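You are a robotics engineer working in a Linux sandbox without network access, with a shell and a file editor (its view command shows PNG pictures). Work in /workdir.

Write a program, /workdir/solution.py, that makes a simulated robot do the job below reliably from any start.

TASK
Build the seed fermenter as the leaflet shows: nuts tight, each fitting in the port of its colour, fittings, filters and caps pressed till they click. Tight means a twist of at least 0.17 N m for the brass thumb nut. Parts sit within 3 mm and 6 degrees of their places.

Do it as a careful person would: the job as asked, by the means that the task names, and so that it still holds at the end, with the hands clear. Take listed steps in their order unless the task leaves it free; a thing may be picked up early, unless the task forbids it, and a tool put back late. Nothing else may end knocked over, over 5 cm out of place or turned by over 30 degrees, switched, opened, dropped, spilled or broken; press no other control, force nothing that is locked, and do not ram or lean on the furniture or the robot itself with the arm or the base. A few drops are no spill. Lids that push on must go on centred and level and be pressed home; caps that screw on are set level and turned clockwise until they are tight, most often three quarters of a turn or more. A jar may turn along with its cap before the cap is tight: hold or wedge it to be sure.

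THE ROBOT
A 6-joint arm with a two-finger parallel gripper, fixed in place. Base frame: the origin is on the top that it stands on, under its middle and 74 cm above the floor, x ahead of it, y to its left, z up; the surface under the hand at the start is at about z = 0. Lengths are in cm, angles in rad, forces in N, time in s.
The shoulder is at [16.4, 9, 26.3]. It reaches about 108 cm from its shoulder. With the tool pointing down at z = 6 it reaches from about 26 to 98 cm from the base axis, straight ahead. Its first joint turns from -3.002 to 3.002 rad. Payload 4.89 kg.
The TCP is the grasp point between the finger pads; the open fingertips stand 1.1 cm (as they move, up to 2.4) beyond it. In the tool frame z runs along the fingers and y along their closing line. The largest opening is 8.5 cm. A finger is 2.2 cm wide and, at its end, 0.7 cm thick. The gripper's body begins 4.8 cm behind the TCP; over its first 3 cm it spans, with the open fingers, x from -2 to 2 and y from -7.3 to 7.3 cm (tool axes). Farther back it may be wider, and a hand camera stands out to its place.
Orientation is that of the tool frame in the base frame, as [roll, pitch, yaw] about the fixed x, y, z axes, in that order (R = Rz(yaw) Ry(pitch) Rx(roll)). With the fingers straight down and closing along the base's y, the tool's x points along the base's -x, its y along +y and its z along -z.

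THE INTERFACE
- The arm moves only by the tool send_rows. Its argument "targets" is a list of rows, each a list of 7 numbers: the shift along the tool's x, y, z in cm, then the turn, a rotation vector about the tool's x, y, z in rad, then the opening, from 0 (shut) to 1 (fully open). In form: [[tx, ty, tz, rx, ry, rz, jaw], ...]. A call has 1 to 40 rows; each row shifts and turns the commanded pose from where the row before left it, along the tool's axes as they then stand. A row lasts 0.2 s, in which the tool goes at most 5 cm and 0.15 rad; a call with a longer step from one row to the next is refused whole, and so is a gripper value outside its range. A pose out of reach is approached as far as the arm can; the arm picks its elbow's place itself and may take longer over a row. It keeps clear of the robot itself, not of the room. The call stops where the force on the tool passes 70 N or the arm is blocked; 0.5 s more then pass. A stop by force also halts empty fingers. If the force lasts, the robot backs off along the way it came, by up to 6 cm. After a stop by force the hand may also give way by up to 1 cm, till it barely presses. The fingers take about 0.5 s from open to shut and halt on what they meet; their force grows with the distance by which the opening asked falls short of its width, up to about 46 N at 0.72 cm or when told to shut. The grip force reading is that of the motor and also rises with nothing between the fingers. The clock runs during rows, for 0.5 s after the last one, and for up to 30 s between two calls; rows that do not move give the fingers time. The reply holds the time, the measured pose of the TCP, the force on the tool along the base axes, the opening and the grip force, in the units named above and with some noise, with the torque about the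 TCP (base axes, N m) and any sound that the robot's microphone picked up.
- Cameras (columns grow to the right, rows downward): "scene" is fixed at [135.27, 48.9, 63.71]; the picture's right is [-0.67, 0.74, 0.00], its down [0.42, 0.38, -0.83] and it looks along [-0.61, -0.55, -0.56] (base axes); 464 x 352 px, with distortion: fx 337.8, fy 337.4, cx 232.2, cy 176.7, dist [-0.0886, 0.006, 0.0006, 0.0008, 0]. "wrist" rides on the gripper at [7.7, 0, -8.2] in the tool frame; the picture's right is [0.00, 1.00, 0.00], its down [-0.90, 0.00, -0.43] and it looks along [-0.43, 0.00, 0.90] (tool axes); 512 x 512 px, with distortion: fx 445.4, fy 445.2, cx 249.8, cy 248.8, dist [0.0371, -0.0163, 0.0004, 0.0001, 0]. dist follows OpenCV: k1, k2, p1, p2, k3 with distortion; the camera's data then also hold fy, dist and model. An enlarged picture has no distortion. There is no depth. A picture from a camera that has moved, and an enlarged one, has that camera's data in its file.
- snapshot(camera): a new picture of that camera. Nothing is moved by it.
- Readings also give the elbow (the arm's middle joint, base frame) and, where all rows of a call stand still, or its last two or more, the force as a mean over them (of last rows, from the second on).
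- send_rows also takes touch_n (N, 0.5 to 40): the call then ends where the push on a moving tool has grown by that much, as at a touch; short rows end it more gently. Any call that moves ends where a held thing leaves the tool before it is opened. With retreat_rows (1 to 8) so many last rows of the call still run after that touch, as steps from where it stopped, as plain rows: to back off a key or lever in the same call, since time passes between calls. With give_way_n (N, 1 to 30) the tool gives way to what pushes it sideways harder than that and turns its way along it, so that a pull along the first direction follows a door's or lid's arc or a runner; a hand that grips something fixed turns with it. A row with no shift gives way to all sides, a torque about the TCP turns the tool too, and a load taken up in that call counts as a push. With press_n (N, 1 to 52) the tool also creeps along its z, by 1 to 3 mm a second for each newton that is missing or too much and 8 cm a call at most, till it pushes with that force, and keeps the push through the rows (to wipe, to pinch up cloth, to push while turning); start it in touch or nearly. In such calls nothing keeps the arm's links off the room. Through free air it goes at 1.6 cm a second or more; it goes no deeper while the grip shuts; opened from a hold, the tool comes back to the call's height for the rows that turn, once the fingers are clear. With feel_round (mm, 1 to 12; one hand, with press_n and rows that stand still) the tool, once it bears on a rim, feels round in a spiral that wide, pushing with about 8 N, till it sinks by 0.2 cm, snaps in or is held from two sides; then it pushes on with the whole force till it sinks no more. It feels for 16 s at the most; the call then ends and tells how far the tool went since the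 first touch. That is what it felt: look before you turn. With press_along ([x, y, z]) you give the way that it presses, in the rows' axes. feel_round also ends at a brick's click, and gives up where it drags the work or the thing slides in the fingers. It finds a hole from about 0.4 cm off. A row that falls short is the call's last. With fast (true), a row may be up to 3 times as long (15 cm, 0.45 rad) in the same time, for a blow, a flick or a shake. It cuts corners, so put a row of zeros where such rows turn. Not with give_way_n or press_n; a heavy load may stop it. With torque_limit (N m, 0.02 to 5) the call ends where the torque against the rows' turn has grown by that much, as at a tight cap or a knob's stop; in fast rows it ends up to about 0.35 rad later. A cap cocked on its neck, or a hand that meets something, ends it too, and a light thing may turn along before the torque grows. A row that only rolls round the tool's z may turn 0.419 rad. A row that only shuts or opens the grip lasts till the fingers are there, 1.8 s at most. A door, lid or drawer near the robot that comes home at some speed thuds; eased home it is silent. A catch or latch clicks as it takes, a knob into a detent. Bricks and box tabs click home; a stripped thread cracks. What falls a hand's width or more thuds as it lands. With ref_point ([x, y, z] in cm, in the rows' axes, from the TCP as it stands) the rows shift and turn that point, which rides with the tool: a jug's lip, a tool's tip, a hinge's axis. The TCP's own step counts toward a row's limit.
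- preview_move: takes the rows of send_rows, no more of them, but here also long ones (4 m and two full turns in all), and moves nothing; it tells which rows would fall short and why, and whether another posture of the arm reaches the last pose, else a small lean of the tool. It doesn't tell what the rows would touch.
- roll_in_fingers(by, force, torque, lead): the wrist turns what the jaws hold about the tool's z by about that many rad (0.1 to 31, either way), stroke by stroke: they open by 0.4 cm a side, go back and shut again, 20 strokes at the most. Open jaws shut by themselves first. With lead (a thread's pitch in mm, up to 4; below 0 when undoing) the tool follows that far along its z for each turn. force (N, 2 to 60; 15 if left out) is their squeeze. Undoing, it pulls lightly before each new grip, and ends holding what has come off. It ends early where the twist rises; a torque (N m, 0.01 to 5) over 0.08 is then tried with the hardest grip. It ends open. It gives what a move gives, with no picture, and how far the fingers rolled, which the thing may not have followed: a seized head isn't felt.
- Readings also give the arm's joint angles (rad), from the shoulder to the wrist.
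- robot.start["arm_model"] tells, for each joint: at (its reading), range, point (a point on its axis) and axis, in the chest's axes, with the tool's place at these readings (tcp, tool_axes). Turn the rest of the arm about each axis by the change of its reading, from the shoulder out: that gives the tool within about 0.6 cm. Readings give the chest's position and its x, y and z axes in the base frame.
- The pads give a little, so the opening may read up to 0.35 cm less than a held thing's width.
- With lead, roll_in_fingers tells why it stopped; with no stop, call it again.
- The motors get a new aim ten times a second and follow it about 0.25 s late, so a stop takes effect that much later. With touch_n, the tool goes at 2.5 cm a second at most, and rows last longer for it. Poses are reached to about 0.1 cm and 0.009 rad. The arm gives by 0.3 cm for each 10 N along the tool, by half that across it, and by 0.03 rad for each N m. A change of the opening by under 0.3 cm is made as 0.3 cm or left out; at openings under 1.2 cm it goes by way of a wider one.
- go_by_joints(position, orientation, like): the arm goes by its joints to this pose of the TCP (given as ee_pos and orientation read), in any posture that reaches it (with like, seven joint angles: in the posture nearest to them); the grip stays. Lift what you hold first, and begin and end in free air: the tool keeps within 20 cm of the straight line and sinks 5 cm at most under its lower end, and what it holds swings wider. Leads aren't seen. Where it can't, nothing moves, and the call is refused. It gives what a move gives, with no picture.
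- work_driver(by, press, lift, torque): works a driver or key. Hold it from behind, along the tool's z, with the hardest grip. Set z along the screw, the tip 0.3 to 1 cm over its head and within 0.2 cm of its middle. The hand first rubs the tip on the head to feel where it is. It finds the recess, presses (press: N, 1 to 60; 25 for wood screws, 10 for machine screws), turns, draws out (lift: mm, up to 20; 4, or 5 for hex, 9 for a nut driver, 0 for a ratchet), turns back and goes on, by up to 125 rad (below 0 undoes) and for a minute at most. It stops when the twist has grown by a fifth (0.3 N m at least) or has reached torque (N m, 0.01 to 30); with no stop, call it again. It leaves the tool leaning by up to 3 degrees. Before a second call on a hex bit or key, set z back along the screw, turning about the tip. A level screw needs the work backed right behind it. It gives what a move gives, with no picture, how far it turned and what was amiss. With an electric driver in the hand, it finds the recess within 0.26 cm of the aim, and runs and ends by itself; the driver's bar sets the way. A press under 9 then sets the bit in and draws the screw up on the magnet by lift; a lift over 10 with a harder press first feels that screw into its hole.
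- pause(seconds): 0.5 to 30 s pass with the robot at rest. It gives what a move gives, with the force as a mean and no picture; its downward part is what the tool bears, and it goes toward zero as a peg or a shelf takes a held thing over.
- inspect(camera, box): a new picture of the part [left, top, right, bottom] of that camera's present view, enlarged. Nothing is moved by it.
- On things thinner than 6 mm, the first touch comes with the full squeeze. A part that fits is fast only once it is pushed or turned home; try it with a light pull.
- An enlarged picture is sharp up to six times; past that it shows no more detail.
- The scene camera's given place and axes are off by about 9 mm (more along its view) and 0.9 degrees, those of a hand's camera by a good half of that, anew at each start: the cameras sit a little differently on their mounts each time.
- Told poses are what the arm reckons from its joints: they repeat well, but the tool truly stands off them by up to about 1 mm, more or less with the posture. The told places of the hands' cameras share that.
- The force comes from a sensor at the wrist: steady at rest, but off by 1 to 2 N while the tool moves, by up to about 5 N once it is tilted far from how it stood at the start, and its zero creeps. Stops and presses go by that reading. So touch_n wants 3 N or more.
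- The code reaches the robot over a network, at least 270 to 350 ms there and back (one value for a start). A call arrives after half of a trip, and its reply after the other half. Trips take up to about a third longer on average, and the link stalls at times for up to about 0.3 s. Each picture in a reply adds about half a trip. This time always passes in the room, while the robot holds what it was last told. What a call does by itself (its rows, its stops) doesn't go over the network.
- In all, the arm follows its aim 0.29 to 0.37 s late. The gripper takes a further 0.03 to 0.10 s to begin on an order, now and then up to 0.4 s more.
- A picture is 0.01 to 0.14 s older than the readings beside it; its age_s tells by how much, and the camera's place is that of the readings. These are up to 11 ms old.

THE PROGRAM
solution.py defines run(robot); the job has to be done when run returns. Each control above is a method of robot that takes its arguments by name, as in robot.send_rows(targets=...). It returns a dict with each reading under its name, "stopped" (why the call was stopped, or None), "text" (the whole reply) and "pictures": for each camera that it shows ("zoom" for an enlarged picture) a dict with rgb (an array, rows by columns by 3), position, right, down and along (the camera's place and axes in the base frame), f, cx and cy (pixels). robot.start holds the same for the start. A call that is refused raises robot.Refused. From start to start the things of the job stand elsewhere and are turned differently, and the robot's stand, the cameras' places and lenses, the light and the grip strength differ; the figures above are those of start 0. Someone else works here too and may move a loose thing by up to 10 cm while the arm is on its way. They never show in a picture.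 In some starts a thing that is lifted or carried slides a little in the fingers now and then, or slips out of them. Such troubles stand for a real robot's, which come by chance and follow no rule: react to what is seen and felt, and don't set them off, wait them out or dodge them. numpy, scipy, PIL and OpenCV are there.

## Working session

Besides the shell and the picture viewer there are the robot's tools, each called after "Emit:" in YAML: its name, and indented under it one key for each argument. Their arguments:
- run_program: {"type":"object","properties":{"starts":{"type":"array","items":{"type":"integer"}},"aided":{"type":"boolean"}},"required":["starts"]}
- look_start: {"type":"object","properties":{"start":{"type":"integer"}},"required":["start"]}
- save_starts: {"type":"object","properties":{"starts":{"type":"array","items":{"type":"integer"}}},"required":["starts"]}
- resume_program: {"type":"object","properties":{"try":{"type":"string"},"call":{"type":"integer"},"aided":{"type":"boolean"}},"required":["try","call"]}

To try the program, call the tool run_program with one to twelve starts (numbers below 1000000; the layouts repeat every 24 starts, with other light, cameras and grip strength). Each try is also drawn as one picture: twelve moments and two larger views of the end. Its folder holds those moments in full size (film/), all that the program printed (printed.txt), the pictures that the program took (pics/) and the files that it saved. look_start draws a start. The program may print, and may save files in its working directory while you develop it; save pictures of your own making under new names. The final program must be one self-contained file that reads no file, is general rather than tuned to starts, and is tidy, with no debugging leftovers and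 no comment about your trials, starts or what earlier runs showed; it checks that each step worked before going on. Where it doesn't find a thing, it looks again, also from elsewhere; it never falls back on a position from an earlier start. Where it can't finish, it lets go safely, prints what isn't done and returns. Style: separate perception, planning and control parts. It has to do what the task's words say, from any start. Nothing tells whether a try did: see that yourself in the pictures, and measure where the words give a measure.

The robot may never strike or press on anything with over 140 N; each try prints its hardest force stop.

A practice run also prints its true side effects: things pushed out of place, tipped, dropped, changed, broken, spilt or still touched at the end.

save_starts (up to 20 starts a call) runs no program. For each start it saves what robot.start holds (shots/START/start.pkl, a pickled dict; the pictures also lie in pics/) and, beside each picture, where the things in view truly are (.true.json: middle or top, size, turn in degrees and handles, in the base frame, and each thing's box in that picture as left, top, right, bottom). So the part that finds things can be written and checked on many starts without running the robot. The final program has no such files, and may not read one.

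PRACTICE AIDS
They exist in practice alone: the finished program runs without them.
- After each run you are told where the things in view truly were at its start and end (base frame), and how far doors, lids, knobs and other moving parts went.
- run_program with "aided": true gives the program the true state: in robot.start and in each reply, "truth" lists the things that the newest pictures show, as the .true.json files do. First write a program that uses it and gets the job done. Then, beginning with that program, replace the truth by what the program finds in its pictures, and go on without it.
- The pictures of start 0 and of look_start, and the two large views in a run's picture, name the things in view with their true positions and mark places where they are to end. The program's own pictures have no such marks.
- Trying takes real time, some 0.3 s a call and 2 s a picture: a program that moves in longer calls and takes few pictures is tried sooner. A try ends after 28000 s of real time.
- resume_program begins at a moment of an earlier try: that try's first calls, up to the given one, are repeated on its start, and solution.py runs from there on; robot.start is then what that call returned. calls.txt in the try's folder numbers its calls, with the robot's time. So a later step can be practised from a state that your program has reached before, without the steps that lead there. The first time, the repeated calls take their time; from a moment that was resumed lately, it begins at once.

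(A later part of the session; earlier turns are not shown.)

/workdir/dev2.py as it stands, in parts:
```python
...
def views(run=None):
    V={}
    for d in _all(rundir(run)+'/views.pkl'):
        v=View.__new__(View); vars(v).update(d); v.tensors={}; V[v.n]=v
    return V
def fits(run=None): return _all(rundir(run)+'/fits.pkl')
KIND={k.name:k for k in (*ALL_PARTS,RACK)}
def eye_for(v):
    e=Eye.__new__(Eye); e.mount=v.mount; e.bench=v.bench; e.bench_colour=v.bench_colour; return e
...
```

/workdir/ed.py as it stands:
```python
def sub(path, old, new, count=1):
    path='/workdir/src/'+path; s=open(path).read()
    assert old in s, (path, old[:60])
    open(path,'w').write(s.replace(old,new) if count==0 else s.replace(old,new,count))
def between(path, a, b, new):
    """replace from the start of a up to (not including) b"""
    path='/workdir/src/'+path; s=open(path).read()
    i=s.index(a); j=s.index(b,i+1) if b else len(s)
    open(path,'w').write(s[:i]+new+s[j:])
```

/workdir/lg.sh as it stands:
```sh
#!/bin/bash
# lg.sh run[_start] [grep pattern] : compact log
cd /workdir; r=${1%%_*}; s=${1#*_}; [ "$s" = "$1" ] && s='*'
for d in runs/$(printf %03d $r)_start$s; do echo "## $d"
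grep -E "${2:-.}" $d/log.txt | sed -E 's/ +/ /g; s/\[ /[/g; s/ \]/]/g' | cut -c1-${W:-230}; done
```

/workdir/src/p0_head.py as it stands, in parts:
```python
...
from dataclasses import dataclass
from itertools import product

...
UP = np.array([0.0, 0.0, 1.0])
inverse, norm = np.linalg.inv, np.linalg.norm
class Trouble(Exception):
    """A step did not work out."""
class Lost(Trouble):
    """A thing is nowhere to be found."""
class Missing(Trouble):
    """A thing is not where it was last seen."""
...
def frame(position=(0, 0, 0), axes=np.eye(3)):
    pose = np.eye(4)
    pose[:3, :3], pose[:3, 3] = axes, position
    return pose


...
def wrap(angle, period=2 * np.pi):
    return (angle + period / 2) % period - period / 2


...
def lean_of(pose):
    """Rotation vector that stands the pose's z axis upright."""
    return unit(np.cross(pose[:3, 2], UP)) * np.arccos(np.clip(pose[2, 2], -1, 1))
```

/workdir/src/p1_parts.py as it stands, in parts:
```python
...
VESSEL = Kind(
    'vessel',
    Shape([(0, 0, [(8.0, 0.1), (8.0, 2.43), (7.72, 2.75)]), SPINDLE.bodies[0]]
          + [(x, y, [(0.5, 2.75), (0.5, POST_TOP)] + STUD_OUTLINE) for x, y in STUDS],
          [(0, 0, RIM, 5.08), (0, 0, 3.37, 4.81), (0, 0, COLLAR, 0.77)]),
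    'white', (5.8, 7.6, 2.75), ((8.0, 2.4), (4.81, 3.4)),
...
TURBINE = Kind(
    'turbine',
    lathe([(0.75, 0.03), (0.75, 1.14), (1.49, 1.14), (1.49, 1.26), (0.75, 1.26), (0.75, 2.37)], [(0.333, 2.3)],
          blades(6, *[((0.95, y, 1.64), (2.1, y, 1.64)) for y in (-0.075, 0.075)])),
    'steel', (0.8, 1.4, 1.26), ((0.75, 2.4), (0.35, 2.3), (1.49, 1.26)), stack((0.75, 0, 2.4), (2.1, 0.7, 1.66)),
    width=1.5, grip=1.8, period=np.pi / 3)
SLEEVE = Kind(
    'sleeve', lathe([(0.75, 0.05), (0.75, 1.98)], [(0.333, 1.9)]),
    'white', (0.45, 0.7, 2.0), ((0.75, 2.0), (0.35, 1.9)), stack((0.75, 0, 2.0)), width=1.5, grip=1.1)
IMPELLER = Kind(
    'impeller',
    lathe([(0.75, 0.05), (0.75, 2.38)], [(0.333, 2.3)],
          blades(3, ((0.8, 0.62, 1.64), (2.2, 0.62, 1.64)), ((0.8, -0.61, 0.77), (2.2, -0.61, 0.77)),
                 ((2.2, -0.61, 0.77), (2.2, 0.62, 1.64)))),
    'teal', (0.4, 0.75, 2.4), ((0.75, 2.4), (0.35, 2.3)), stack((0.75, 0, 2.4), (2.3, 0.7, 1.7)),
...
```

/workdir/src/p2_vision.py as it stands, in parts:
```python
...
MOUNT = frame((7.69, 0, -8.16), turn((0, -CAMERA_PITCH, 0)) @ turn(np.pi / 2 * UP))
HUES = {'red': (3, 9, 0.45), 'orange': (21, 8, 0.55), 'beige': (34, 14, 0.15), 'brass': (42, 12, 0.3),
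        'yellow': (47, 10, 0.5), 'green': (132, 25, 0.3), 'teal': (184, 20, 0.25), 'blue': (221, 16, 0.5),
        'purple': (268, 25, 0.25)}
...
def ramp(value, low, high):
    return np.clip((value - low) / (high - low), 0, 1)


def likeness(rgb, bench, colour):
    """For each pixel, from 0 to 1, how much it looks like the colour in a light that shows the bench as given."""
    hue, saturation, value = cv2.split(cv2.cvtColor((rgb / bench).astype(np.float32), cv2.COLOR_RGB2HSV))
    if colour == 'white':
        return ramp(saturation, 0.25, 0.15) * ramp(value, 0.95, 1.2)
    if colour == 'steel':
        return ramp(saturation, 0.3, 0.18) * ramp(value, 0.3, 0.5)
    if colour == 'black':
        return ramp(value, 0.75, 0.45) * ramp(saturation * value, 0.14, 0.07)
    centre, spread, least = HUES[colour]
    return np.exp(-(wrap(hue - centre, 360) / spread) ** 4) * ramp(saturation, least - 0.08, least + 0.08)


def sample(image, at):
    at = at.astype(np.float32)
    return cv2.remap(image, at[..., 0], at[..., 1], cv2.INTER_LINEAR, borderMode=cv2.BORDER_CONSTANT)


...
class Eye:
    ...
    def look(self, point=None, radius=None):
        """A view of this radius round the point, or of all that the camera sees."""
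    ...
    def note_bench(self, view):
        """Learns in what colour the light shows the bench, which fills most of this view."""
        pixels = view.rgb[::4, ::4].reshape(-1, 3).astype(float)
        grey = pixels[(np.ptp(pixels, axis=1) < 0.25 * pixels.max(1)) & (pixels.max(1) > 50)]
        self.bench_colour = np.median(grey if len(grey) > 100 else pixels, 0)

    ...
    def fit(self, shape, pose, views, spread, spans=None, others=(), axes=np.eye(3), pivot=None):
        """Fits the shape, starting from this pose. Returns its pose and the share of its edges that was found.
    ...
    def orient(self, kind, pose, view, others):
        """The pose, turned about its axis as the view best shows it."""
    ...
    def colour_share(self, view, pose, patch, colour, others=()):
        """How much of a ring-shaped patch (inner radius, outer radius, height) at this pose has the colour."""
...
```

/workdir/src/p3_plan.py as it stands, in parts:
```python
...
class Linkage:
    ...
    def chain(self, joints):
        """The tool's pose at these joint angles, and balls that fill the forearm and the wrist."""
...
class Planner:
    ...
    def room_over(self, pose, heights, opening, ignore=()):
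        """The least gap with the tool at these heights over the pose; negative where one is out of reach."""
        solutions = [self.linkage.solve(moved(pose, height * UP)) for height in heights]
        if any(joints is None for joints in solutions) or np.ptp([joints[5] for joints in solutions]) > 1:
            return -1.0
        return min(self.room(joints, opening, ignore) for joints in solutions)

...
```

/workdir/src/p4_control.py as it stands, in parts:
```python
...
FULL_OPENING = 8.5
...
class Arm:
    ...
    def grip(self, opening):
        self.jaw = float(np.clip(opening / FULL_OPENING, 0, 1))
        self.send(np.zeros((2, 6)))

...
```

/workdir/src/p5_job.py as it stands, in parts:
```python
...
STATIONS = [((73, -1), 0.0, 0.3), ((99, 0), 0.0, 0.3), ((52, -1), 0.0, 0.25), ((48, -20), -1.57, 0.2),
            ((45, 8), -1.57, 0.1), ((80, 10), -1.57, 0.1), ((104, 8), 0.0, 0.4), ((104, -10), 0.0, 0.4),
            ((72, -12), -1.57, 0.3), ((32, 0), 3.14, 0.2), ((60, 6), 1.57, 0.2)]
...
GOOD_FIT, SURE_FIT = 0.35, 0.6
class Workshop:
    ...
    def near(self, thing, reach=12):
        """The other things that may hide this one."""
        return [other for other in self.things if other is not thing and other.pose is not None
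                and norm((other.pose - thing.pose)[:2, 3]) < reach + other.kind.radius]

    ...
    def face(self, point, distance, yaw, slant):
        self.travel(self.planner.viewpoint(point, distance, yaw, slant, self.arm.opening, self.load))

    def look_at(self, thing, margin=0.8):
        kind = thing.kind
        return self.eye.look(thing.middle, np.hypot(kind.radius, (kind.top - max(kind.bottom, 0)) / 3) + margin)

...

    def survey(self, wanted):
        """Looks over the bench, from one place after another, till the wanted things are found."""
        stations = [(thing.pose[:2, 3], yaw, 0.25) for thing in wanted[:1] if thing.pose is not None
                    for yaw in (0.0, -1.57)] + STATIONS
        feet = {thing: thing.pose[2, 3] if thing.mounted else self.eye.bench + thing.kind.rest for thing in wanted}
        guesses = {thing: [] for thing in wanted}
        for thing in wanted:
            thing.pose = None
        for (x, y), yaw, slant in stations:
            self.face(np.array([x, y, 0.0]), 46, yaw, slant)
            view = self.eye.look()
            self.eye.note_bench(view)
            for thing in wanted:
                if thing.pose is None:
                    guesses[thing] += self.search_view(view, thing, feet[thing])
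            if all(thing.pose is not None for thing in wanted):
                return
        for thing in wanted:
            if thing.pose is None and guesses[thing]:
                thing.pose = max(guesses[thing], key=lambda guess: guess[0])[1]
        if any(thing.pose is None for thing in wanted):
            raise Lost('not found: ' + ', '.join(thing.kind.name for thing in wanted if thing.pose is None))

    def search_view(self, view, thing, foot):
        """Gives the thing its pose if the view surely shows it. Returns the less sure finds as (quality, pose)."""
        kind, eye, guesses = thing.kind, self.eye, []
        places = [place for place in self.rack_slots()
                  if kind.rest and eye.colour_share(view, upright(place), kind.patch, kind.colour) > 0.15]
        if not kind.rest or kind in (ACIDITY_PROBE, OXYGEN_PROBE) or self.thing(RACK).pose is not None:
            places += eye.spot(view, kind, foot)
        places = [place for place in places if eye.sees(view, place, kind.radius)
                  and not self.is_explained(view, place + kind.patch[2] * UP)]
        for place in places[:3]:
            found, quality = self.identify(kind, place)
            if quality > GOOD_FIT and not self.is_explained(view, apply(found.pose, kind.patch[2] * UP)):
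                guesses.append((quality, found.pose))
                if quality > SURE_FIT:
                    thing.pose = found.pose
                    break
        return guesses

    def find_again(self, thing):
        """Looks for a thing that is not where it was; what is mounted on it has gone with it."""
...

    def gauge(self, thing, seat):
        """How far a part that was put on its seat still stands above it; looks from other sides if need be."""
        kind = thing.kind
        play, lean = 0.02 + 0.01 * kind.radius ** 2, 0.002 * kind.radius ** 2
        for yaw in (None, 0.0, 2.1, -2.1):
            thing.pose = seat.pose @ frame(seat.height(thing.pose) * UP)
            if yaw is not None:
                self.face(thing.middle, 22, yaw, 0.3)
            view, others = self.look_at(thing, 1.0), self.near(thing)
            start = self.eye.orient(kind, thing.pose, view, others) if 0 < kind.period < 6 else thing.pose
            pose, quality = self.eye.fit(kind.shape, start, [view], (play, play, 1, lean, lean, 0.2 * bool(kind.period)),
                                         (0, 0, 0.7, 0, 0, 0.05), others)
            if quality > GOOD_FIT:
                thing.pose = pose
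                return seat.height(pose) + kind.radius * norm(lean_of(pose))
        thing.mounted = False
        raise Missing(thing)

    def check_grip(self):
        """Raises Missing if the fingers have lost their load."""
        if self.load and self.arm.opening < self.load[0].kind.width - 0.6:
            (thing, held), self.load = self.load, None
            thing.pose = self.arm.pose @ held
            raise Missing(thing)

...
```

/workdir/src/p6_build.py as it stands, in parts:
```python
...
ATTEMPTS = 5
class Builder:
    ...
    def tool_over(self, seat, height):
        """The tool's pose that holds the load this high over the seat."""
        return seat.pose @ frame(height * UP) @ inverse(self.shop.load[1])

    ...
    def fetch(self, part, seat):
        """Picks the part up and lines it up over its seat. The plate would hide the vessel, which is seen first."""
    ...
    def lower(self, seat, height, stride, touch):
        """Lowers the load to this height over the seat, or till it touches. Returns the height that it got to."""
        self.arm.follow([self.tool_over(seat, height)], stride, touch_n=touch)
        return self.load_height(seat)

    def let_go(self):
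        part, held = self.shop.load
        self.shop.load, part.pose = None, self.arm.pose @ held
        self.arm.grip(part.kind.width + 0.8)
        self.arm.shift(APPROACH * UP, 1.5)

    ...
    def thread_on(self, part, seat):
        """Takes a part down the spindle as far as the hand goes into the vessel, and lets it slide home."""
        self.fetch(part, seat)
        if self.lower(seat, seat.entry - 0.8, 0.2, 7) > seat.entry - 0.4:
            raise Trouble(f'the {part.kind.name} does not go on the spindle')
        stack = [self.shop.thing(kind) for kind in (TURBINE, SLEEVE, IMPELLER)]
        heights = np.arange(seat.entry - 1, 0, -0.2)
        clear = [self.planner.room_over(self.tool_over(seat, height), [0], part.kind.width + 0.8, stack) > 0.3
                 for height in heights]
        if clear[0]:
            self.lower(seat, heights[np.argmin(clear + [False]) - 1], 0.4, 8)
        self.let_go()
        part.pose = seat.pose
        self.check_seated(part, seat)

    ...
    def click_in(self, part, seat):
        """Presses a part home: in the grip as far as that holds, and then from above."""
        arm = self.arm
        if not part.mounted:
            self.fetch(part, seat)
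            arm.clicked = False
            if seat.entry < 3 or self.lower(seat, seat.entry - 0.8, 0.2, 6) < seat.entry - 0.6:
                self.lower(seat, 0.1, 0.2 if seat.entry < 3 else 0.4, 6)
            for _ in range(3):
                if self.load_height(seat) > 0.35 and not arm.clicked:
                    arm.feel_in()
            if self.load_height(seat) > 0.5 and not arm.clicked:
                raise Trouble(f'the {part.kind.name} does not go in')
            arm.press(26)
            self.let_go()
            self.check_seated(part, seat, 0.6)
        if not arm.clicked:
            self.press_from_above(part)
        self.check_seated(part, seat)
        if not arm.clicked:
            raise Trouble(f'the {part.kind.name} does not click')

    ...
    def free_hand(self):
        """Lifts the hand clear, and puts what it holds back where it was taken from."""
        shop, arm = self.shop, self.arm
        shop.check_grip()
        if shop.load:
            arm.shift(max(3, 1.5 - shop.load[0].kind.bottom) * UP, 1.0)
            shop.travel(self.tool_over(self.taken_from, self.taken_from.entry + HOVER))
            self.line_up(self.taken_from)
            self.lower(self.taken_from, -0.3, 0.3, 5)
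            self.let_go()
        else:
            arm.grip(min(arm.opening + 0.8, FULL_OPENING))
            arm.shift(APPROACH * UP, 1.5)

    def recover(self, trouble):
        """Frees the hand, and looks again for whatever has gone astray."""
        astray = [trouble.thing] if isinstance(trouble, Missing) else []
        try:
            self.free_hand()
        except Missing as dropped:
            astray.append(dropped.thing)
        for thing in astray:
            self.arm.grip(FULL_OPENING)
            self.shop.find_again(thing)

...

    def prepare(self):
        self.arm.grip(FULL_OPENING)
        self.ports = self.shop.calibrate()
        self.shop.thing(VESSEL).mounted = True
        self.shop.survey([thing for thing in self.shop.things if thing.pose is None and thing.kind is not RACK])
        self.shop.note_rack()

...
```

```bash
cd /workdir && python3 - <<'E'
from ed import *
between('p2_vision.py','def likeness(','def sample(','''def tint(rgb, colour):
    """For each pixel, given as a multiple of the bench's colour, how much it looks like this colour, from 0 to 1."""
    hue, saturation, value = cv2.split(cv2.cvtColor(rgb.astype(np.float32), cv2.COLOR_RGB2HSV))
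    if colour == 'white':
        return ramp(saturation, 0.25, 0.15) * ramp(value, 0.95, 1.2)
    if colour == 'steel':
        return ramp(saturation, 0.3, 0.18) * ramp(value, 0.3, 0.5)
    if colour == 'black':
        return ramp(value, 0.75, 0.45) * ramp(saturation * value, 0.14, 0.07)
    centre, spread, least = HUES[colour]
    return np.exp(-(wrap(hue - centre, 360) / spread) ** 4) * ramp(saturation, least - 0.08, least + 0.08)


def likeness(rgb, bench, colour):
    """The tint in a light that shows the bench as given. An overexposed channel may be brighter than it reads."""
    return np.maximum(tint(rgb / bench, colour), tint(np.where(rgb > 250, (330, 285, 285), rgb) / bench, colour))


''')
sub('p2_vision.py',"'orange': (21, 8, 0.55)","'orange': (21, 8, 0.45)")
between('p5_job.py','    def survey(','    def search_view(','''    def stations(self, wanted):
        """Places to look at, with the yaw and slant of the view: the bench all over, and the rack once it turns up."""
        seen = 0
        for (x, y), yaw, slant in STATIONS:
            yield (x, y, 0.0), yaw, slant
            hanging = [thing.pose[:3, 3] for thing in wanted if thing.kind.rest and thing.pose is not None]
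            if len(hanging) > seen and any(thing.kind.rest and thing.pose is None for thing in wanted):
                seen = len(hanging)
                yield np.mean(hanging, 0), -1.57, 0.2

    def survey(self, wanted):
        """Looks over the bench, from one place after another, till the wanted things are found."""
        last_seen = [(thing.pose[:3, 3] * (1, 1, 0), yaw, 0.25) for thing in wanted[:1] if thing.pose is not None
                     for yaw in (0.0, -1.57)]
        feet = {thing: thing.pose[2, 3] if thing.mounted else self.eye.bench + thing.kind.rest for thing in wanted}
        guesses = {thing: [] for thing in wanted}
        for thing in wanted:
            thing.pose = None
        for point, yaw, slant in chain(last_seen, self.stations(wanted)):
            self.face(np.array(point), 46 - 0.6 * point[2], yaw, slant)
            view = self.eye.look()
            self.eye.note_bench(view)
            for thing in wanted:
                if thing.pose is None:
                    guesses[thing] += self.search_view(view, thing, feet[thing])
            if all(thing.pose is not None for thing in wanted):
                return
        for thing in wanted:
            if thing.pose is None and guesses[thing]:
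                thing.pose = max(guesses[thing], key=lambda guess: guess[0])[1]
        if any(thing.pose is None for thing in wanted):
            raise Lost('not found: ' + ', '.join(thing.kind.name for thing in wanted if thing.pose is None))

''')
sub('p0_head.py','import product','import chain, product')
sub('p5_job.py','if quality > SURE_FIT:','if quality > SURE_FIT or kind is VESSEL:')
between('p5_job.py','    def gauge(','    def check_grip(','''    def gauge(self, thing, seat):
        """How far a part that was put on its seat still stands above it; looks from other sides if need be."""
        kind = thing.kind
        play, lean = 0.02 + 0.01 * kind.radius ** 2, 0.002 * kind.radius ** 2
        for yaw in (None, 0.0, 2.1, -2.1):
            thing.pose = seat.pose @ frame(seat.height(thing.pose) * UP)
            if yaw is not None:
                self.face(thing.middle, 22, yaw, 0.3)
            view, others = self.look_at(thing, 1.0), self.near(thing)
            start = self.eye.orient(kind, thing.pose, view, others) if 0 < kind.period < 6 else thing.pose
            pose, quality = self.eye.fit(kind.shape, start, [view], (play, play, 1, lean, lean, 0.2 * bool(kind.period)),
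                                         (0, 0, 0.7, 0, 0, 0.05), others)
            if quality > GOOD_FIT:
                thing.pose = pose
                return seat.height(pose) + kind.radius * norm(lean_of(pose))
        thing.mounted = False
        raise Missing(thing)

''')
sub('p6_build.py','''        self.fetch(part, seat)
        if self.lower(seat, seat.entry - 0.8, 0.2, 7) > seat.entry - 0.4:
            raise Trouble(f'the {part.kind.name} does not go on the spindle')
        stack = [self.shop.thing(kind) for kind in (TURBINE, SLEEVE, IMPELLER)]
        heights = np.arange(seat.entry - 1, 0, -0.2)
        clear = [self.planner.room_over(self.tool_over(seat, height), [0], part.kind.width + 0.8, stack) > 0.3
                 for height in heights]
        if clear[0]:
            self.lower(seat, heights[np.argmin(clear + [False]) - 1], 0.4, 8)
        self.let_go()
        part.pose = seat.pose
''','''        if not part.mounted:
            self.fetch(part, seat)
            if self.lower(seat, seat.entry - 0.8, 0.2, 7) > seat.entry - 0.4:
                raise Trouble(f'the {part.kind.name} does not go on the spindle')
            stack = [self.shop.thing(kind) for kind in (TURBINE, SLEEVE, IMPELLER)]
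            heights = np.arange(seat.entry - 1, 0, -0.2)
            clear = [self.planner.room_over(self.tool_over(seat, height), [0], part.kind.width + 0.8, stack) > 0.3
                     for height in heights]
            if clear[0]:
                self.lower(seat, heights[np.argmin(clear + [False]) - 1], 0.4, 8)
            self.let_go()
        part.pose = seat.pose
''')
sub('p6_build.py','''        self.fetch(part, seat)
        if self.lower(seat, -0.2, 0.15, 5) > seat.entry - 0.25:
            raise Trouble(f'the {part.kind.name} does not go on')
        self.let_go()
''','''        if not part.mounted:
            self.fetch(part, seat)
            if self.lower(seat, -0.2, 0.15, 5) > seat.entry - 0.25:
                raise Trouble(f'the {part.kind.name} does not go on')
            self.let_go()
''')
between('p6_build.py','    def recover(','    def prepare(','''    def recover(self, trouble, part=None, seat=None):
        """Frees the hand, and looks again for whatever has gone astray: first on its seat, if it was let go there."""
        astray = [trouble.thing] if isinstance(trouble, Missing) else []
        try:
            self.free_hand()
        except Missing as dropped:
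            astray.append(dropped.thing)
        for thing in astray:
            self.arm.grip(FULL_OPENING)
            if not (thing is part and self.shop.is_on_seat(part, seat)):
                self.shop.find_again(thing)

    def attempt(self, action, *arguments):
        for left in reversed(range(ATTEMPTS)):
            try:
                return action(*arguments)
            except Trouble as trouble:
                if isinstance(trouble, Lost) or not left:
                    raise
                self.recover(trouble, *arguments)

''')
sub('p5_job.py','''    def check_grip(self):''','''    def is_on_seat(self, thing, seat):
        """Whether a thing that left the fingers close over its seat has landed on it."""
        last_seen = thing.pose
        if norm((last_seen - seat.pose)[:2, 3]) > 1.5:
            return False
        thing.pose, thing.mounted = seat.pose @ frame(min(seat.entry, 1) / 2 * UP), True
        try:
            self.face(thing.middle, 22, 0.0, 0.3)
            self.gauge(thing, seat)
        except Missing:
            thing.pose = last_seen
        return thing.mounted

    def check_grip(self):''')
sub('p6_build.py','''            arm.grip(min(arm.opening + 0.8, FULL_OPENING))
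''','''            arm.grip(min(max(arm.opening, 1.5) + 0.8, FULL_OPENING))
''')
E
./build.sh '{}' && python3 - <<'E'
import os; os.chdir('/workdir')
from dev2 import *
for s in range(2,8):
    V=views((22,s)); F=fits((22,s)); out=[]
    for f in F:
        if f['name'] in KIND and f['q']>0.5 and len(f['views'])==1 and f['name'] in ('sample cap','thumb nut','temperature sensor','sample pipe'):
            v=V[f['views'][0]]; e=eye_for(v); k=KIND[f['name']]
            out.append('%s %.2f/%.2f'%(f['name'].split()[-1][:5],f['q'],e.colour_share(v,f['pose'],k.patch,k.colour)))
    print(s,' '.join(out))
E
nproc; free -g
```

```text
2 cap 0.87/1.00 nut 0.68/0.98 nut 0.74/0.95 nut 0.75/1.00 senso 0.82/0.88 pipe 0.86/1.00
3 cap 0.88/0.97 nut 0.74/0.77 cap 0.90/0.88 nut 0.83/0.89 nut 0.71/0.76 senso 0.90/0.39 pipe 0.89/0.77 pipe 0.78/0.85 cap 0.88/0.92 cap 0.90/0.92
4 cap 0.89/0.69 nut 0.76/0.81 senso 0.93/0.79 pipe 0.83/0.94 cap 0.88/0.64 nut 0.79/0.97 nut 0.80/0.94 cap 0.97/0.96
5 cap 1.00/1.00 nut 0.73/0.62 nut 0.71/0.33 nut 0.74/0.80 nut 0.74/0.80 senso 0.87/0.77 pipe 0.88/0.97
6 cap 0.95/1.00 nut 0.82/0.93 nut 0.70/0.86 nut 0.70/0.57 senso 0.88/0.78 pipe 0.85/0.82 nut 0.80/0.98
7 nut 0.65/0.99 nut 0.73/0.84 nut 0.72/0.91 cap 0.88/1.00 senso 0.86/0.76 pipe 0.93/1.00
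2
               total        used        free      shared  buff/cache   available
Mem:               3           0           3           0           0           3
Swap:              0           0           0
```

Emit:
run_program:
  starts: [0,1,2,3,4,5]
  aided: true

```text
start 0: the program ran to its end; ended at 1095 s after 586 calls; force stops 0; side effects: none; picture: runs/023_start0/film.png
truly, at the start (base frame, cm): fermenter vessel middle [72.0, -1.3, 7.5], turned 172.0 degrees; steel turbine middle [92.5, 2.4, 1.2], turned 173.0 degrees; white spacer sleeve middle [85.9, 1.9, 1.0], turned -148.0 degrees; teal impeller middle [97.8, 8.9, 1.2], turned 157.0 degrees; red seal ring middle [110.8, -2.2, 0.6], turned -161.0 degrees; beige head plate middle [93.1, -10.7, 1.7], turned -179.0 degrees; purple spindle cap middle [97.9, 0.1, 0.7], turned -149.0 degrees; brass thumb nut middle [63.8, 12.2, 0.9], turned -179.0 degrees; brass thumb nut middle [50.7, -6.5, 0.9], turned -173.0 degrees; brass thumb nut middle [41.4, -2.5, 0.9], turned -144.0 degrees; red acidity probe middle [39.3, -18.7, 7.1], turned 169.0 degrees; blue oxygen probe middle [56.6, -22.0, 7.1], turned 169.0 degrees; yellow temperature sensor middle [43.6, -19.5, 7.0], turned 169.0 degrees; green air sparger middle [34.9, -17.9, 7.5], turned 169.0 degrees; orange sample pipe middle [52.2, -21.2, 7.0], turned 169.0 degrees; black blanking bung middle [60.9, -22.8, 9.8], turned 169.0 degrees
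truly, at the end (base frame, cm): fermenter vessel middle [71.9, -1.4, 7.5], turned 172.0 degrees; steel turbine middle [71.9, -1.4, 5.2], turned 169.0 degrees; white spacer sleeve middle [71.9, -1.4, 7.4], turned -154.0 degrees; teal impeller middle [71.6, -1.3, 9.6], turned 171.0 degrees; red seal ring middle [71.8, -1.4, 12.2], turned -171.0 degrees; beige head plate middle [71.8, -2.5, 14.5], turned 172.0 degrees; brass thumb nut middle [71.0, -7.9, 14.8], turned 128.0 degrees; brass thumb nut middle [78.2, 0.6, 14.8], turned -170.0 degrees; brass thumb nut middle [66.4, 2.2, 14.8], turned -136.0 degrees; red acidity probe middle [73.3, -4.7, 11.9], turned -134.0 degrees; blue oxygen probe middle [69.9, -17.3, 0.8], turned -88.0 degrees; yellow temperature sensor middle [43.6, -19.5, 7.0], turned 169.0 degrees; green air sparger middle [34.9, -17.9, 7.5], turned 169.0 degrees; orange sample pipe middle [52.2, -21.2, 7.0], turned 169.0 degrees; black blanking bung middle [70.6, 1.8, 14.6], turned -164.0 degrees; green inlet filter middle [56.9, 7.2, 1.5], turned -153.0 degrees
Stopped, as not found: oxygen probe. Not done: oxygen probe, temperature sensor, air sparger, sample pipe, condenser, sample cap, inlet filter, exhaust filter.

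start 1: the program ran to its end; ended at 1486 s after 666 calls; force stops 0; side effects: none; picture: runs/023_start1/film.png
truly, at the start (base frame, cm): fermenter vessel middle [71.1, -7.6, 7.5], turned -177.0 degrees; steel turbine middle [86.0, 15.1, 1.2], turned 167.0 degrees; white spacer sleeve middle [80.6, 12.7, 1.0], turned -179.0 degrees; teal impeller middle [97.1, 6.4, 1.2], turned -172.0 degrees; red seal ring middle [109.9, -0.2, 0.6], turned 178.0 degrees; beige head plate middle [91.4, -8.1, 1.7], turned -155.0 degrees; purple spindle cap middle [103.3, 8.6, 0.7], turned -175.0 degrees; brass thumb nut middle [52.8, -2.3, 0.9], turned 152.0 degrees; brass thumb nut middle [53.4, -8.5, 0.9], turned 161.0 degrees; brass thumb nut middle [46.8, 5.5, 0.9], turned -179.0 degrees; red acidity probe middle [34.7, -19.5, 7.1], turned 180.0 degrees; blue oxygen probe middle [52.3, -19.5, 7.1], turned 180.0 degrees; yellow temperature sensor middle [39.1, -19.5, 7.0], turned 180.0 degrees; green air sparger middle [30.3, -19.5, 7.5], turned 180.0 degrees; orange sample pipe middle [47.9, -19.5, 7.0], turned 180.0 degrees; black blanking bung middle [56.7, -19.5, 9.8], turned 180.0 degrees
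truly, at the end (base frame, cm): fermenter vessel middle [71.1, -7.7, 7.5], turned -177.0 degrees; steel turbine middle [71.1, -7.6, 5.2], turned 127.0 degrees; teal impeller middle [70.8, -7.7, 9.6], turned -178.0 degrees; red seal ring middle [71.1, -7.6, 12.2], turned 165.0 degrees; beige head plate middle [71.2, -8.6, 14.5], turned -177.0 degrees; brass thumb nut middle [76.9, -4.5, 14.8], turned 149.0 degrees; brass thumb nut middle [71.4, -14.3, 14.9], turned -78.0 degrees; brass thumb nut middle [64.9, -5.2, 14.8], turned 143.0 degrees; red acidity probe middle [34.7, -19.5, 7.1], turned 180.0 degrees; blue oxygen probe middle [52.3, -19.5, 7.1], turned 180.0 degrees; yellow temperature sensor middle [39.1, -19.5, 7.0], turned 180.0 degrees; green air sparger middle [30.3, -19.5, 7.5], turned 180.0 degrees; orange sample pipe middle [47.9, -19.5, 7.0], turned 180.0 degrees; black blanking bung middle [56.7, -19.5, 9.8], turned 180.0 degrees; green inlet filter middle [67.0, 4.8, 1.5], turned -148.0 degrees; orange sample cap middle [52.0, 4.5, 0.9], turned -142.0 degrees
Stopped, as a nut does not run down. Not done: thumb nut, blanking bung, acidity probe, oxygen probe, temperature sensor, air sparger, sample pipe, condenser, sample cap, inlet filter, exhaust filter.

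start 2: the program ran to its end; ended at 758 s after 450 calls; force stops 0; side effects: none; picture: runs/023_start2/film.png
truly, at the start (base frame, cm): fermenter vessel middle [71.3, -0.2, 7.5], turned 165.0 degrees; steel turbine middle [73.1, 13.9, 1.2], turned 143.0 degrees; white spacer sleeve middle [92.0, 2.3, 1.0], turned 171.0 degrees; teal impeller middle [97.0, 4.4, 1.2], turned -164.0 degrees; red seal ring middle [109.4, -2.3, 0.6], turned 147.0 degrees; beige head plate middle [91.7, -9.2, 1.7], turned 168.0 degrees; purple spindle cap middle [101.1, 15.5, 0.7], turned 155.0 degrees; brass thumb nut middle [56.9, 2.9, 0.9], turned -155.0 degrees; brass thumb nut middle [52.1, -0.5, 0.9], turned 172.0 degrees; red acidity probe middle [39.4, -23.8, 7.1], turned -160.0 degrees; blue oxygen probe middle [56.0, -17.7, 7.1], turned -160.0 degrees; yellow temperature sensor middle [43.6, -22.3, 7.0], turned -160.0 degrees; green air sparger middle [35.3, -25.3, 7.5], turned -160.0 degrees; orange sample pipe middle [51.8, -19.3, 7.0], turned -160.0 degrees; black blanking bung middle [60.1, -16.2, 9.8], turned -160.0 degrees; green inlet filter middle [62.0, 13.9, 1.5], turned -156.0 degrees
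truly, at the end (base frame, cm): fermenter vessel middle [71.4, -0.2, 7.5], turned 166.0 degrees; steel turbine middle [71.4, -0.2, 5.2], turned 103.0 degrees; white spacer sleeve middle [71.4, -0.2, 7.4], turned 169.0 degrees; red seal ring middle [71.4, -0.1, 12.3], turned 130.0 degrees; beige head plate middle [71.2, -1.3, 14.7], turned 166.0 degrees; brass thumb nut middle [77.9, 1.1, 15.3], turned 37.0 degrees; brass thumb nut middle [52.2, -0.2, 0.9], turned 179.0 degrees; brass thumb nut middle [69.8, -6.6, 14.8], turned 14.0 degrees; red acidity probe middle [39.4, -23.8, 7.1], turned -160.0 degrees; blue oxygen probe middle [56.0, -17.7, 7.1], turned -160.0 degrees; yellow temperature sensor middle [43.6, -22.3, 7.0], turned -160.0 degrees; green air sparger middle [35.3, -25.3, 7.5], turned -160.0 degrees; orange sample pipe middle [51.8, -19.3, 7.0], turned -160.0 degrees; black blanking bung middle [60.1, -16.2, 9.8], turned -160.0 degrees; green inlet filter middle [62.0, 13.9, 1.5], turned -156.0 degrees; orange sample cap middle [55.2, 14.8, 0.9], turned -173.0 degrees
Stopped, as a nut does not go on its stud. Not done: thumb nut, blanking bung, acidity probe, oxygen probe, temperature sensor, air sparger, sample pipe, condenser, sample cap, inlet filter, exhaust filter.

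start 3: the program ran to its end; ended at 1271 s after 721 calls; force stops 0; side effects: none; picture: runs/023_start3/film.png
truly, at the start (base frame, cm): fermenter vessel middle [73.3, -3.6, 7.5], turned 169.0 degrees; steel turbine middle [73.3, 14.3, 1.2], turned -166.0 degrees; white spacer sleeve middle [92.5, 13.8, 1.0], turned -168.0 degrees; teal impeller middle [86.7, 15.7, 1.2], turned -169.0 degrees; red seal ring middle [111.0, 2.5, 0.6], turned 171.0 degrees; beige head plate middle [94.5, -3.5, 1.7], turned 173.0 degrees; purple spindle cap middle [98.0, 13.5, 0.7], turned -170.0 degrees; brass thumb nut middle [61.0, 0.3, 0.9], turned -175.0 degrees; brass thumb nut middle [51.2, 5.4, 0.9], turned 166.0 degrees; brass thumb nut middle [45.5, 2.0, 0.9], turned 157.0 degrees; red acidity probe middle [31.0, -10.8, 7.1], turned -168.0 degrees; blue oxygen probe middle [48.2, -7.2, 7.1], turned -168.0 degrees; yellow temperature sensor middle [35.3, -9.9, 7.0], turned -168.0 degrees; green air sparger middle [26.7, -11.7, 7.5], turned -168.0 degrees; orange sample pipe middle [43.9, -8.1, 7.0], turned -168.0 degrees; black blanking bung middle [52.5, -6.3, 9.8], turned -168.0 degrees
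truly, at the end (base frame, cm): fermenter vessel middle [73.2, -3.6, 7.5], turned 170.0 degrees; steel turbine middle [73.2, -3.6, 5.2], turned 171.0 degrees; beige head plate middle [73.0, -4.6, 14.5], turned 170.0 degrees; brass thumb nut middle [72.0, -10.0, 14.8], turned 174.0 degrees; brass thumb nut middle [79.6, -1.9, 14.8], turned 158.0 degrees; brass thumb nut middle [67.8, 0.3, 14.8], turned 134.0 degrees; red acidity probe middle [74.3, -6.9, 11.9], turned -133.0 degrees; blue oxygen probe middle [70.9, -6.2, 11.9], turned -158.0 degrees; yellow temperature sensor middle [76.6, -4.2, 11.8], turned -136.0 degrees; green air sparger middle [69.7, -3.0, 12.3], turned 1.0 degrees; orange sample pipe middle [75.4, -0.9, 11.8], turned -129.0 degrees; black blanking bung middle [72.0, -0.3, 14.6], turned -150.0 degrees; green inlet filter middle [69.7, -3.0, 19.6], turned -164.0 degrees; orange sample cap middle [75.4, -0.9, 17.9], turned -151.0 degrees; finned condenser middle [73.1, -3.6, 18.2], turned -144.0 degrees; white exhaust filter middle [73.1, -3.6, 22.4], turned 175.0 degrees
The fermenter is built.

start 4: the program ran to its end; ended at 782 s after 467 calls; force stops 0; side effects: none; picture: runs/023_start4/film.png
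truly, at the start (base frame, cm): fermenter vessel middle [70.9, -2.2, 7.5], turned -179.0 degrees; steel turbine middle [84.3, 10.2, 1.2], turned -168.0 degrees; white spacer sleeve middle [90.3, 15.3, 1.0], turned -159.0 degrees; teal impeller middle [100.3, 12.8, 1.2], turned -176.0 degrees; red seal ring middle [110.2, -5.3, 0.6], turned -159.0 degrees; beige head plate middle [90.9, -7.6, 1.7], turned -171.0 degrees; purple spindle cap middle [108.7, 5.4, 0.7], turned -164.0 degrees; brass thumb nut middle [59.0, 1.2, 0.9], turned -168.0 degrees; brass thumb nut middle [62.4, 13.0, 0.9], turned 174.0 degrees; brass thumb nut middle [50.1, 2.8, 0.9], turned 167.0 degrees; red acidity probe middle [34.5, -11.1, 7.1], turned -172.0 degrees; blue oxygen probe middle [51.9, -8.5, 7.1], turned -172.0 degrees; yellow temperature sensor middle [38.8, -10.4, 7.0], turned -172.0 degrees; green air sparger middle [30.1, -11.7, 7.5], turned -172.0 degrees; orange sample pipe middle [47.6, -9.1, 7.0], turned -172.0 degrees; black blanking bung middle [56.3, -7.9, 9.8], turned -172.0 degrees
truly, at the end (base frame, cm): fermenter vessel middle [70.9, -2.3, 7.5], turned -179.0 degrees; steel turbine middle [70.9, -2.3, 5.2], turned -174.0 degrees; beige head plate middle [71.0, -3.4, 14.6], turned -179.0 degrees; brass thumb nut middle [76.9, 0.6, 15.0], turned 166.0 degrees; brass thumb nut middle [71.0, -8.9, 14.8], turned 50.0 degrees; brass thumb nut middle [68.2, -1.8, 14.9], turned -59.0 degrees; red acidity probe middle [34.5, -11.1, 7.1], turned -172.0 degrees; blue oxygen probe middle [51.9, -8.5, 7.1], turned -172.0 degrees; yellow temperature sensor middle [38.8, -10.4, 7.0], turned -172.0 degrees; green air sparger middle [30.1, -11.7, 7.5], turned -172.0 degrees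; orange sample pipe middle [47.6, -9.1, 7.0], turned -172.0 degrees; black blanking bung middle [56.3, -7.9, 9.8], turned -172.0 degrees; green inlet filter middle [68.2, 12.4, 1.5], turned -167.0 degrees; finned condenser middle [43.2, -9.8, 11.2], turned -172.0 degrees; white exhaust filter middle [38.4, 0.1, 1.5], turned -150.0 degrees
Stopped, as not found: thumb nut. Not done: thumb nut, blanking bung, acidity probe, oxygen probe, temperature sensor, air sparger, sample pipe, condenser, sample cap, inlet filter, exhaust filter.

start 5: the program ran to its end; ended at 406 s after 261 calls; force stops 0; side effects: none; picture: runs/023_start5/film.png
truly, at the start (base frame, cm): fermenter vessel middle [70.2, -5.3, 7.5], turned 172.0 degrees; steel turbine middle [78.8, 14.9, 1.2], turned 152.0 degrees; white spacer sleeve middle [82.4, 6.9, 1.0], turned 153.0 degrees; teal impeller middle [93.6, 5.1, 1.2], turned 160.0 degrees; red seal ring middle [106.6, -5.6, 0.6], turned 160.0 degrees; beige head plate middle [89.4, -7.6, 1.7], turned 179.0 degrees; purple spindle cap middle [103.7, 8.2, 0.7], turned 177.0 degrees; brass thumb nut middle [64.1, 13.9, 0.9], turned -174.0 degrees; brass thumb nut middle [63.5, 6.8, 0.9], turned 178.0 degrees; brass thumb nut middle [56.9, 15.5, 0.9], turned -149.0 degrees; red acidity probe middle [33.3, -12.0, 7.1], turned -173.0 degrees; blue oxygen probe middle [50.8, -10.0, 7.1], turned -173.0 degrees; yellow temperature sensor middle [37.7, -11.5, 7.0], turned -173.0 degrees; green air sparger middle [29.0, -12.6, 7.5], turned -173.0 degrees; orange sample pipe middle [46.4, -10.5, 7.0], turned -173.0 degrees; black blanking bung middle [55.2, -9.5, 9.8], turned -173.0 degrees
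truly, at the end (base frame, cm): fermenter vessel middle [70.2, -5.3, 7.5], turned 172.0 degrees; steel turbine middle [70.2, -5.3, 5.2], turned 114.0 degrees; beige head plate middle [70.1, -6.3, 14.5], turned 173.0 degrees; brass thumb nut middle [64.1, 13.9, 0.9], turned -174.0 degrees; brass thumb nut middle [63.5, 6.9, 0.9], turned 175.0 degrees; brass thumb nut middle [56.9, 15.5, 0.9], turned -149.0 degrees; red acidity probe middle [33.3, -12.0, 7.1], turned -173.0 degrees; blue oxygen probe middle [50.8, -10.0, 7.1], turned -173.0 degrees; yellow temperature sensor middle [37.7, -11.5, 7.0], turned -173.0 degrees; green air sparger middle [29.0, -12.6, 7.5], turned -173.0 degrees; orange sample pipe middle [46.4, -10.5, 7.0], turned -173.0 degrees; black blanking bung middle [55.2, -9.5, 9.8], turned -173.0 degrees; green inlet filter middle [54.5, 8.1, 1.5], turned -156.0 degrees; orange sample cap middle [58.4, -0.7, 0.9], turned -145.0 degrees; finned condenser middle [42.1, -11.0, 11.2], turned -173.0 degrees; white exhaust filter middle [52.8, -1.3, 1.5], turned -148.0 degrees
Stopped, as there is no clear way. Not done: thumb nut, blanking bung, acidity probe, oxygen probe, temperature sensor, air sparger, sample pipe, condenser, sample cap, inlet filter, exhaust filter.
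```

```bash
cd /workdir
W=170 ./lg.sh 23 "TROUBLE|END|Error|File|left the|leaves|thud"
```

```text
## runs/023_start0
[88|109] !! TROUBLE the sleeve does not go on the spindle
[113|141] !! TROUBLE the sleeve does not go on the spindle
[549|1416] send_rows 10 [-15.27 16.24 -6.26] {} -> z 32.34 F [0.7, -0.5, 0.0] T [0.08, 0.11, 0.0] o 0.0 g 33.2 stopped in row 8: the held thing left the tool; the command
[549|1416] !! TROUBLE the oxygen probe is not where it was
[583|1449] !! TROUBLE not found: oxygen probe
[586|1451] END real 1451s
## runs/023_start1
[406|1078] !! TROUBLE a nut does not get tight
[417|1143] !! TROUBLE a nut does not get tight
[428|1221] !! TROUBLE a nut does not get tight
[545|1386] !! TROUBLE a nut does not run down
[663|1523] !! TROUBLE a nut does not run down
[666|1526] END real 1526s
## runs/023_start2
[98|131] !! TROUBLE the impeller is not where it was
[293|612] !! TROUBLE the thumb nut is not where it was
[310|635] !! TROUBLE the thumb nut is not where it was
[327|672] send_rows 16 [0. 0. 0.1] {'torque_limit': 0.08} -> z 16.75 F [6.7, 0.7, -0.9] T [0.07, -0.06, 0.02] o 2.29 g 3.0 stopped in row 12: the held thing left the tool
[344|703] !! TROUBLE a nut does not go on its stud
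[369|739] !! TROUBLE a nut does not go on its stud
[396|780] !! TROUBLE a nut does not go on its stud
[419|813] !! TROUBLE a nut does not go on its stud
[442|846] !! TROUBLE a nut does not go on its stud
[450|859] END real 859s
## runs/023_start3
[93|122] !! TROUBLE the sleeve does not go on the spindle
[721|2000] END real 2000s
## runs/023_start4
[96|121] !! TROUBLE the sleeve does not go on the spindle
[119|153] !! TROUBLE the sleeve does not go on the spindle
[144|187] !! TROUBLE the sleeve does not go on the spindle
[266|371] send_rows 11 [-9.58 -21.49 -15.62] {} -> z 6.49 F [0.3, -0.4, 0.5] T [0.06, 0.06, -0.01] o 0.0 g 48.3 stopped in row 1: the held thing left the tool; the comman
[266|371] !! TROUBLE the thumb nut is not where it was
[416|834] !! TROUBLE the thumb nut is not where it was
[427|846] !! TROUBLE the thumb nut is not where it was
[464|887] !! TROUBLE not found: thumb nut
[467|890] END real 890s
## runs/023_start5
[187|277] !! TROUBLE there is no clear way
[203|299] !! TROUBLE there is no clear way
[219|320] !! TROUBLE there is no clear way
[237|343] !! TROUBLE there is no clear way
[253|363] !! TROUBLE there is no clear way
[261|375] END real 375s
```

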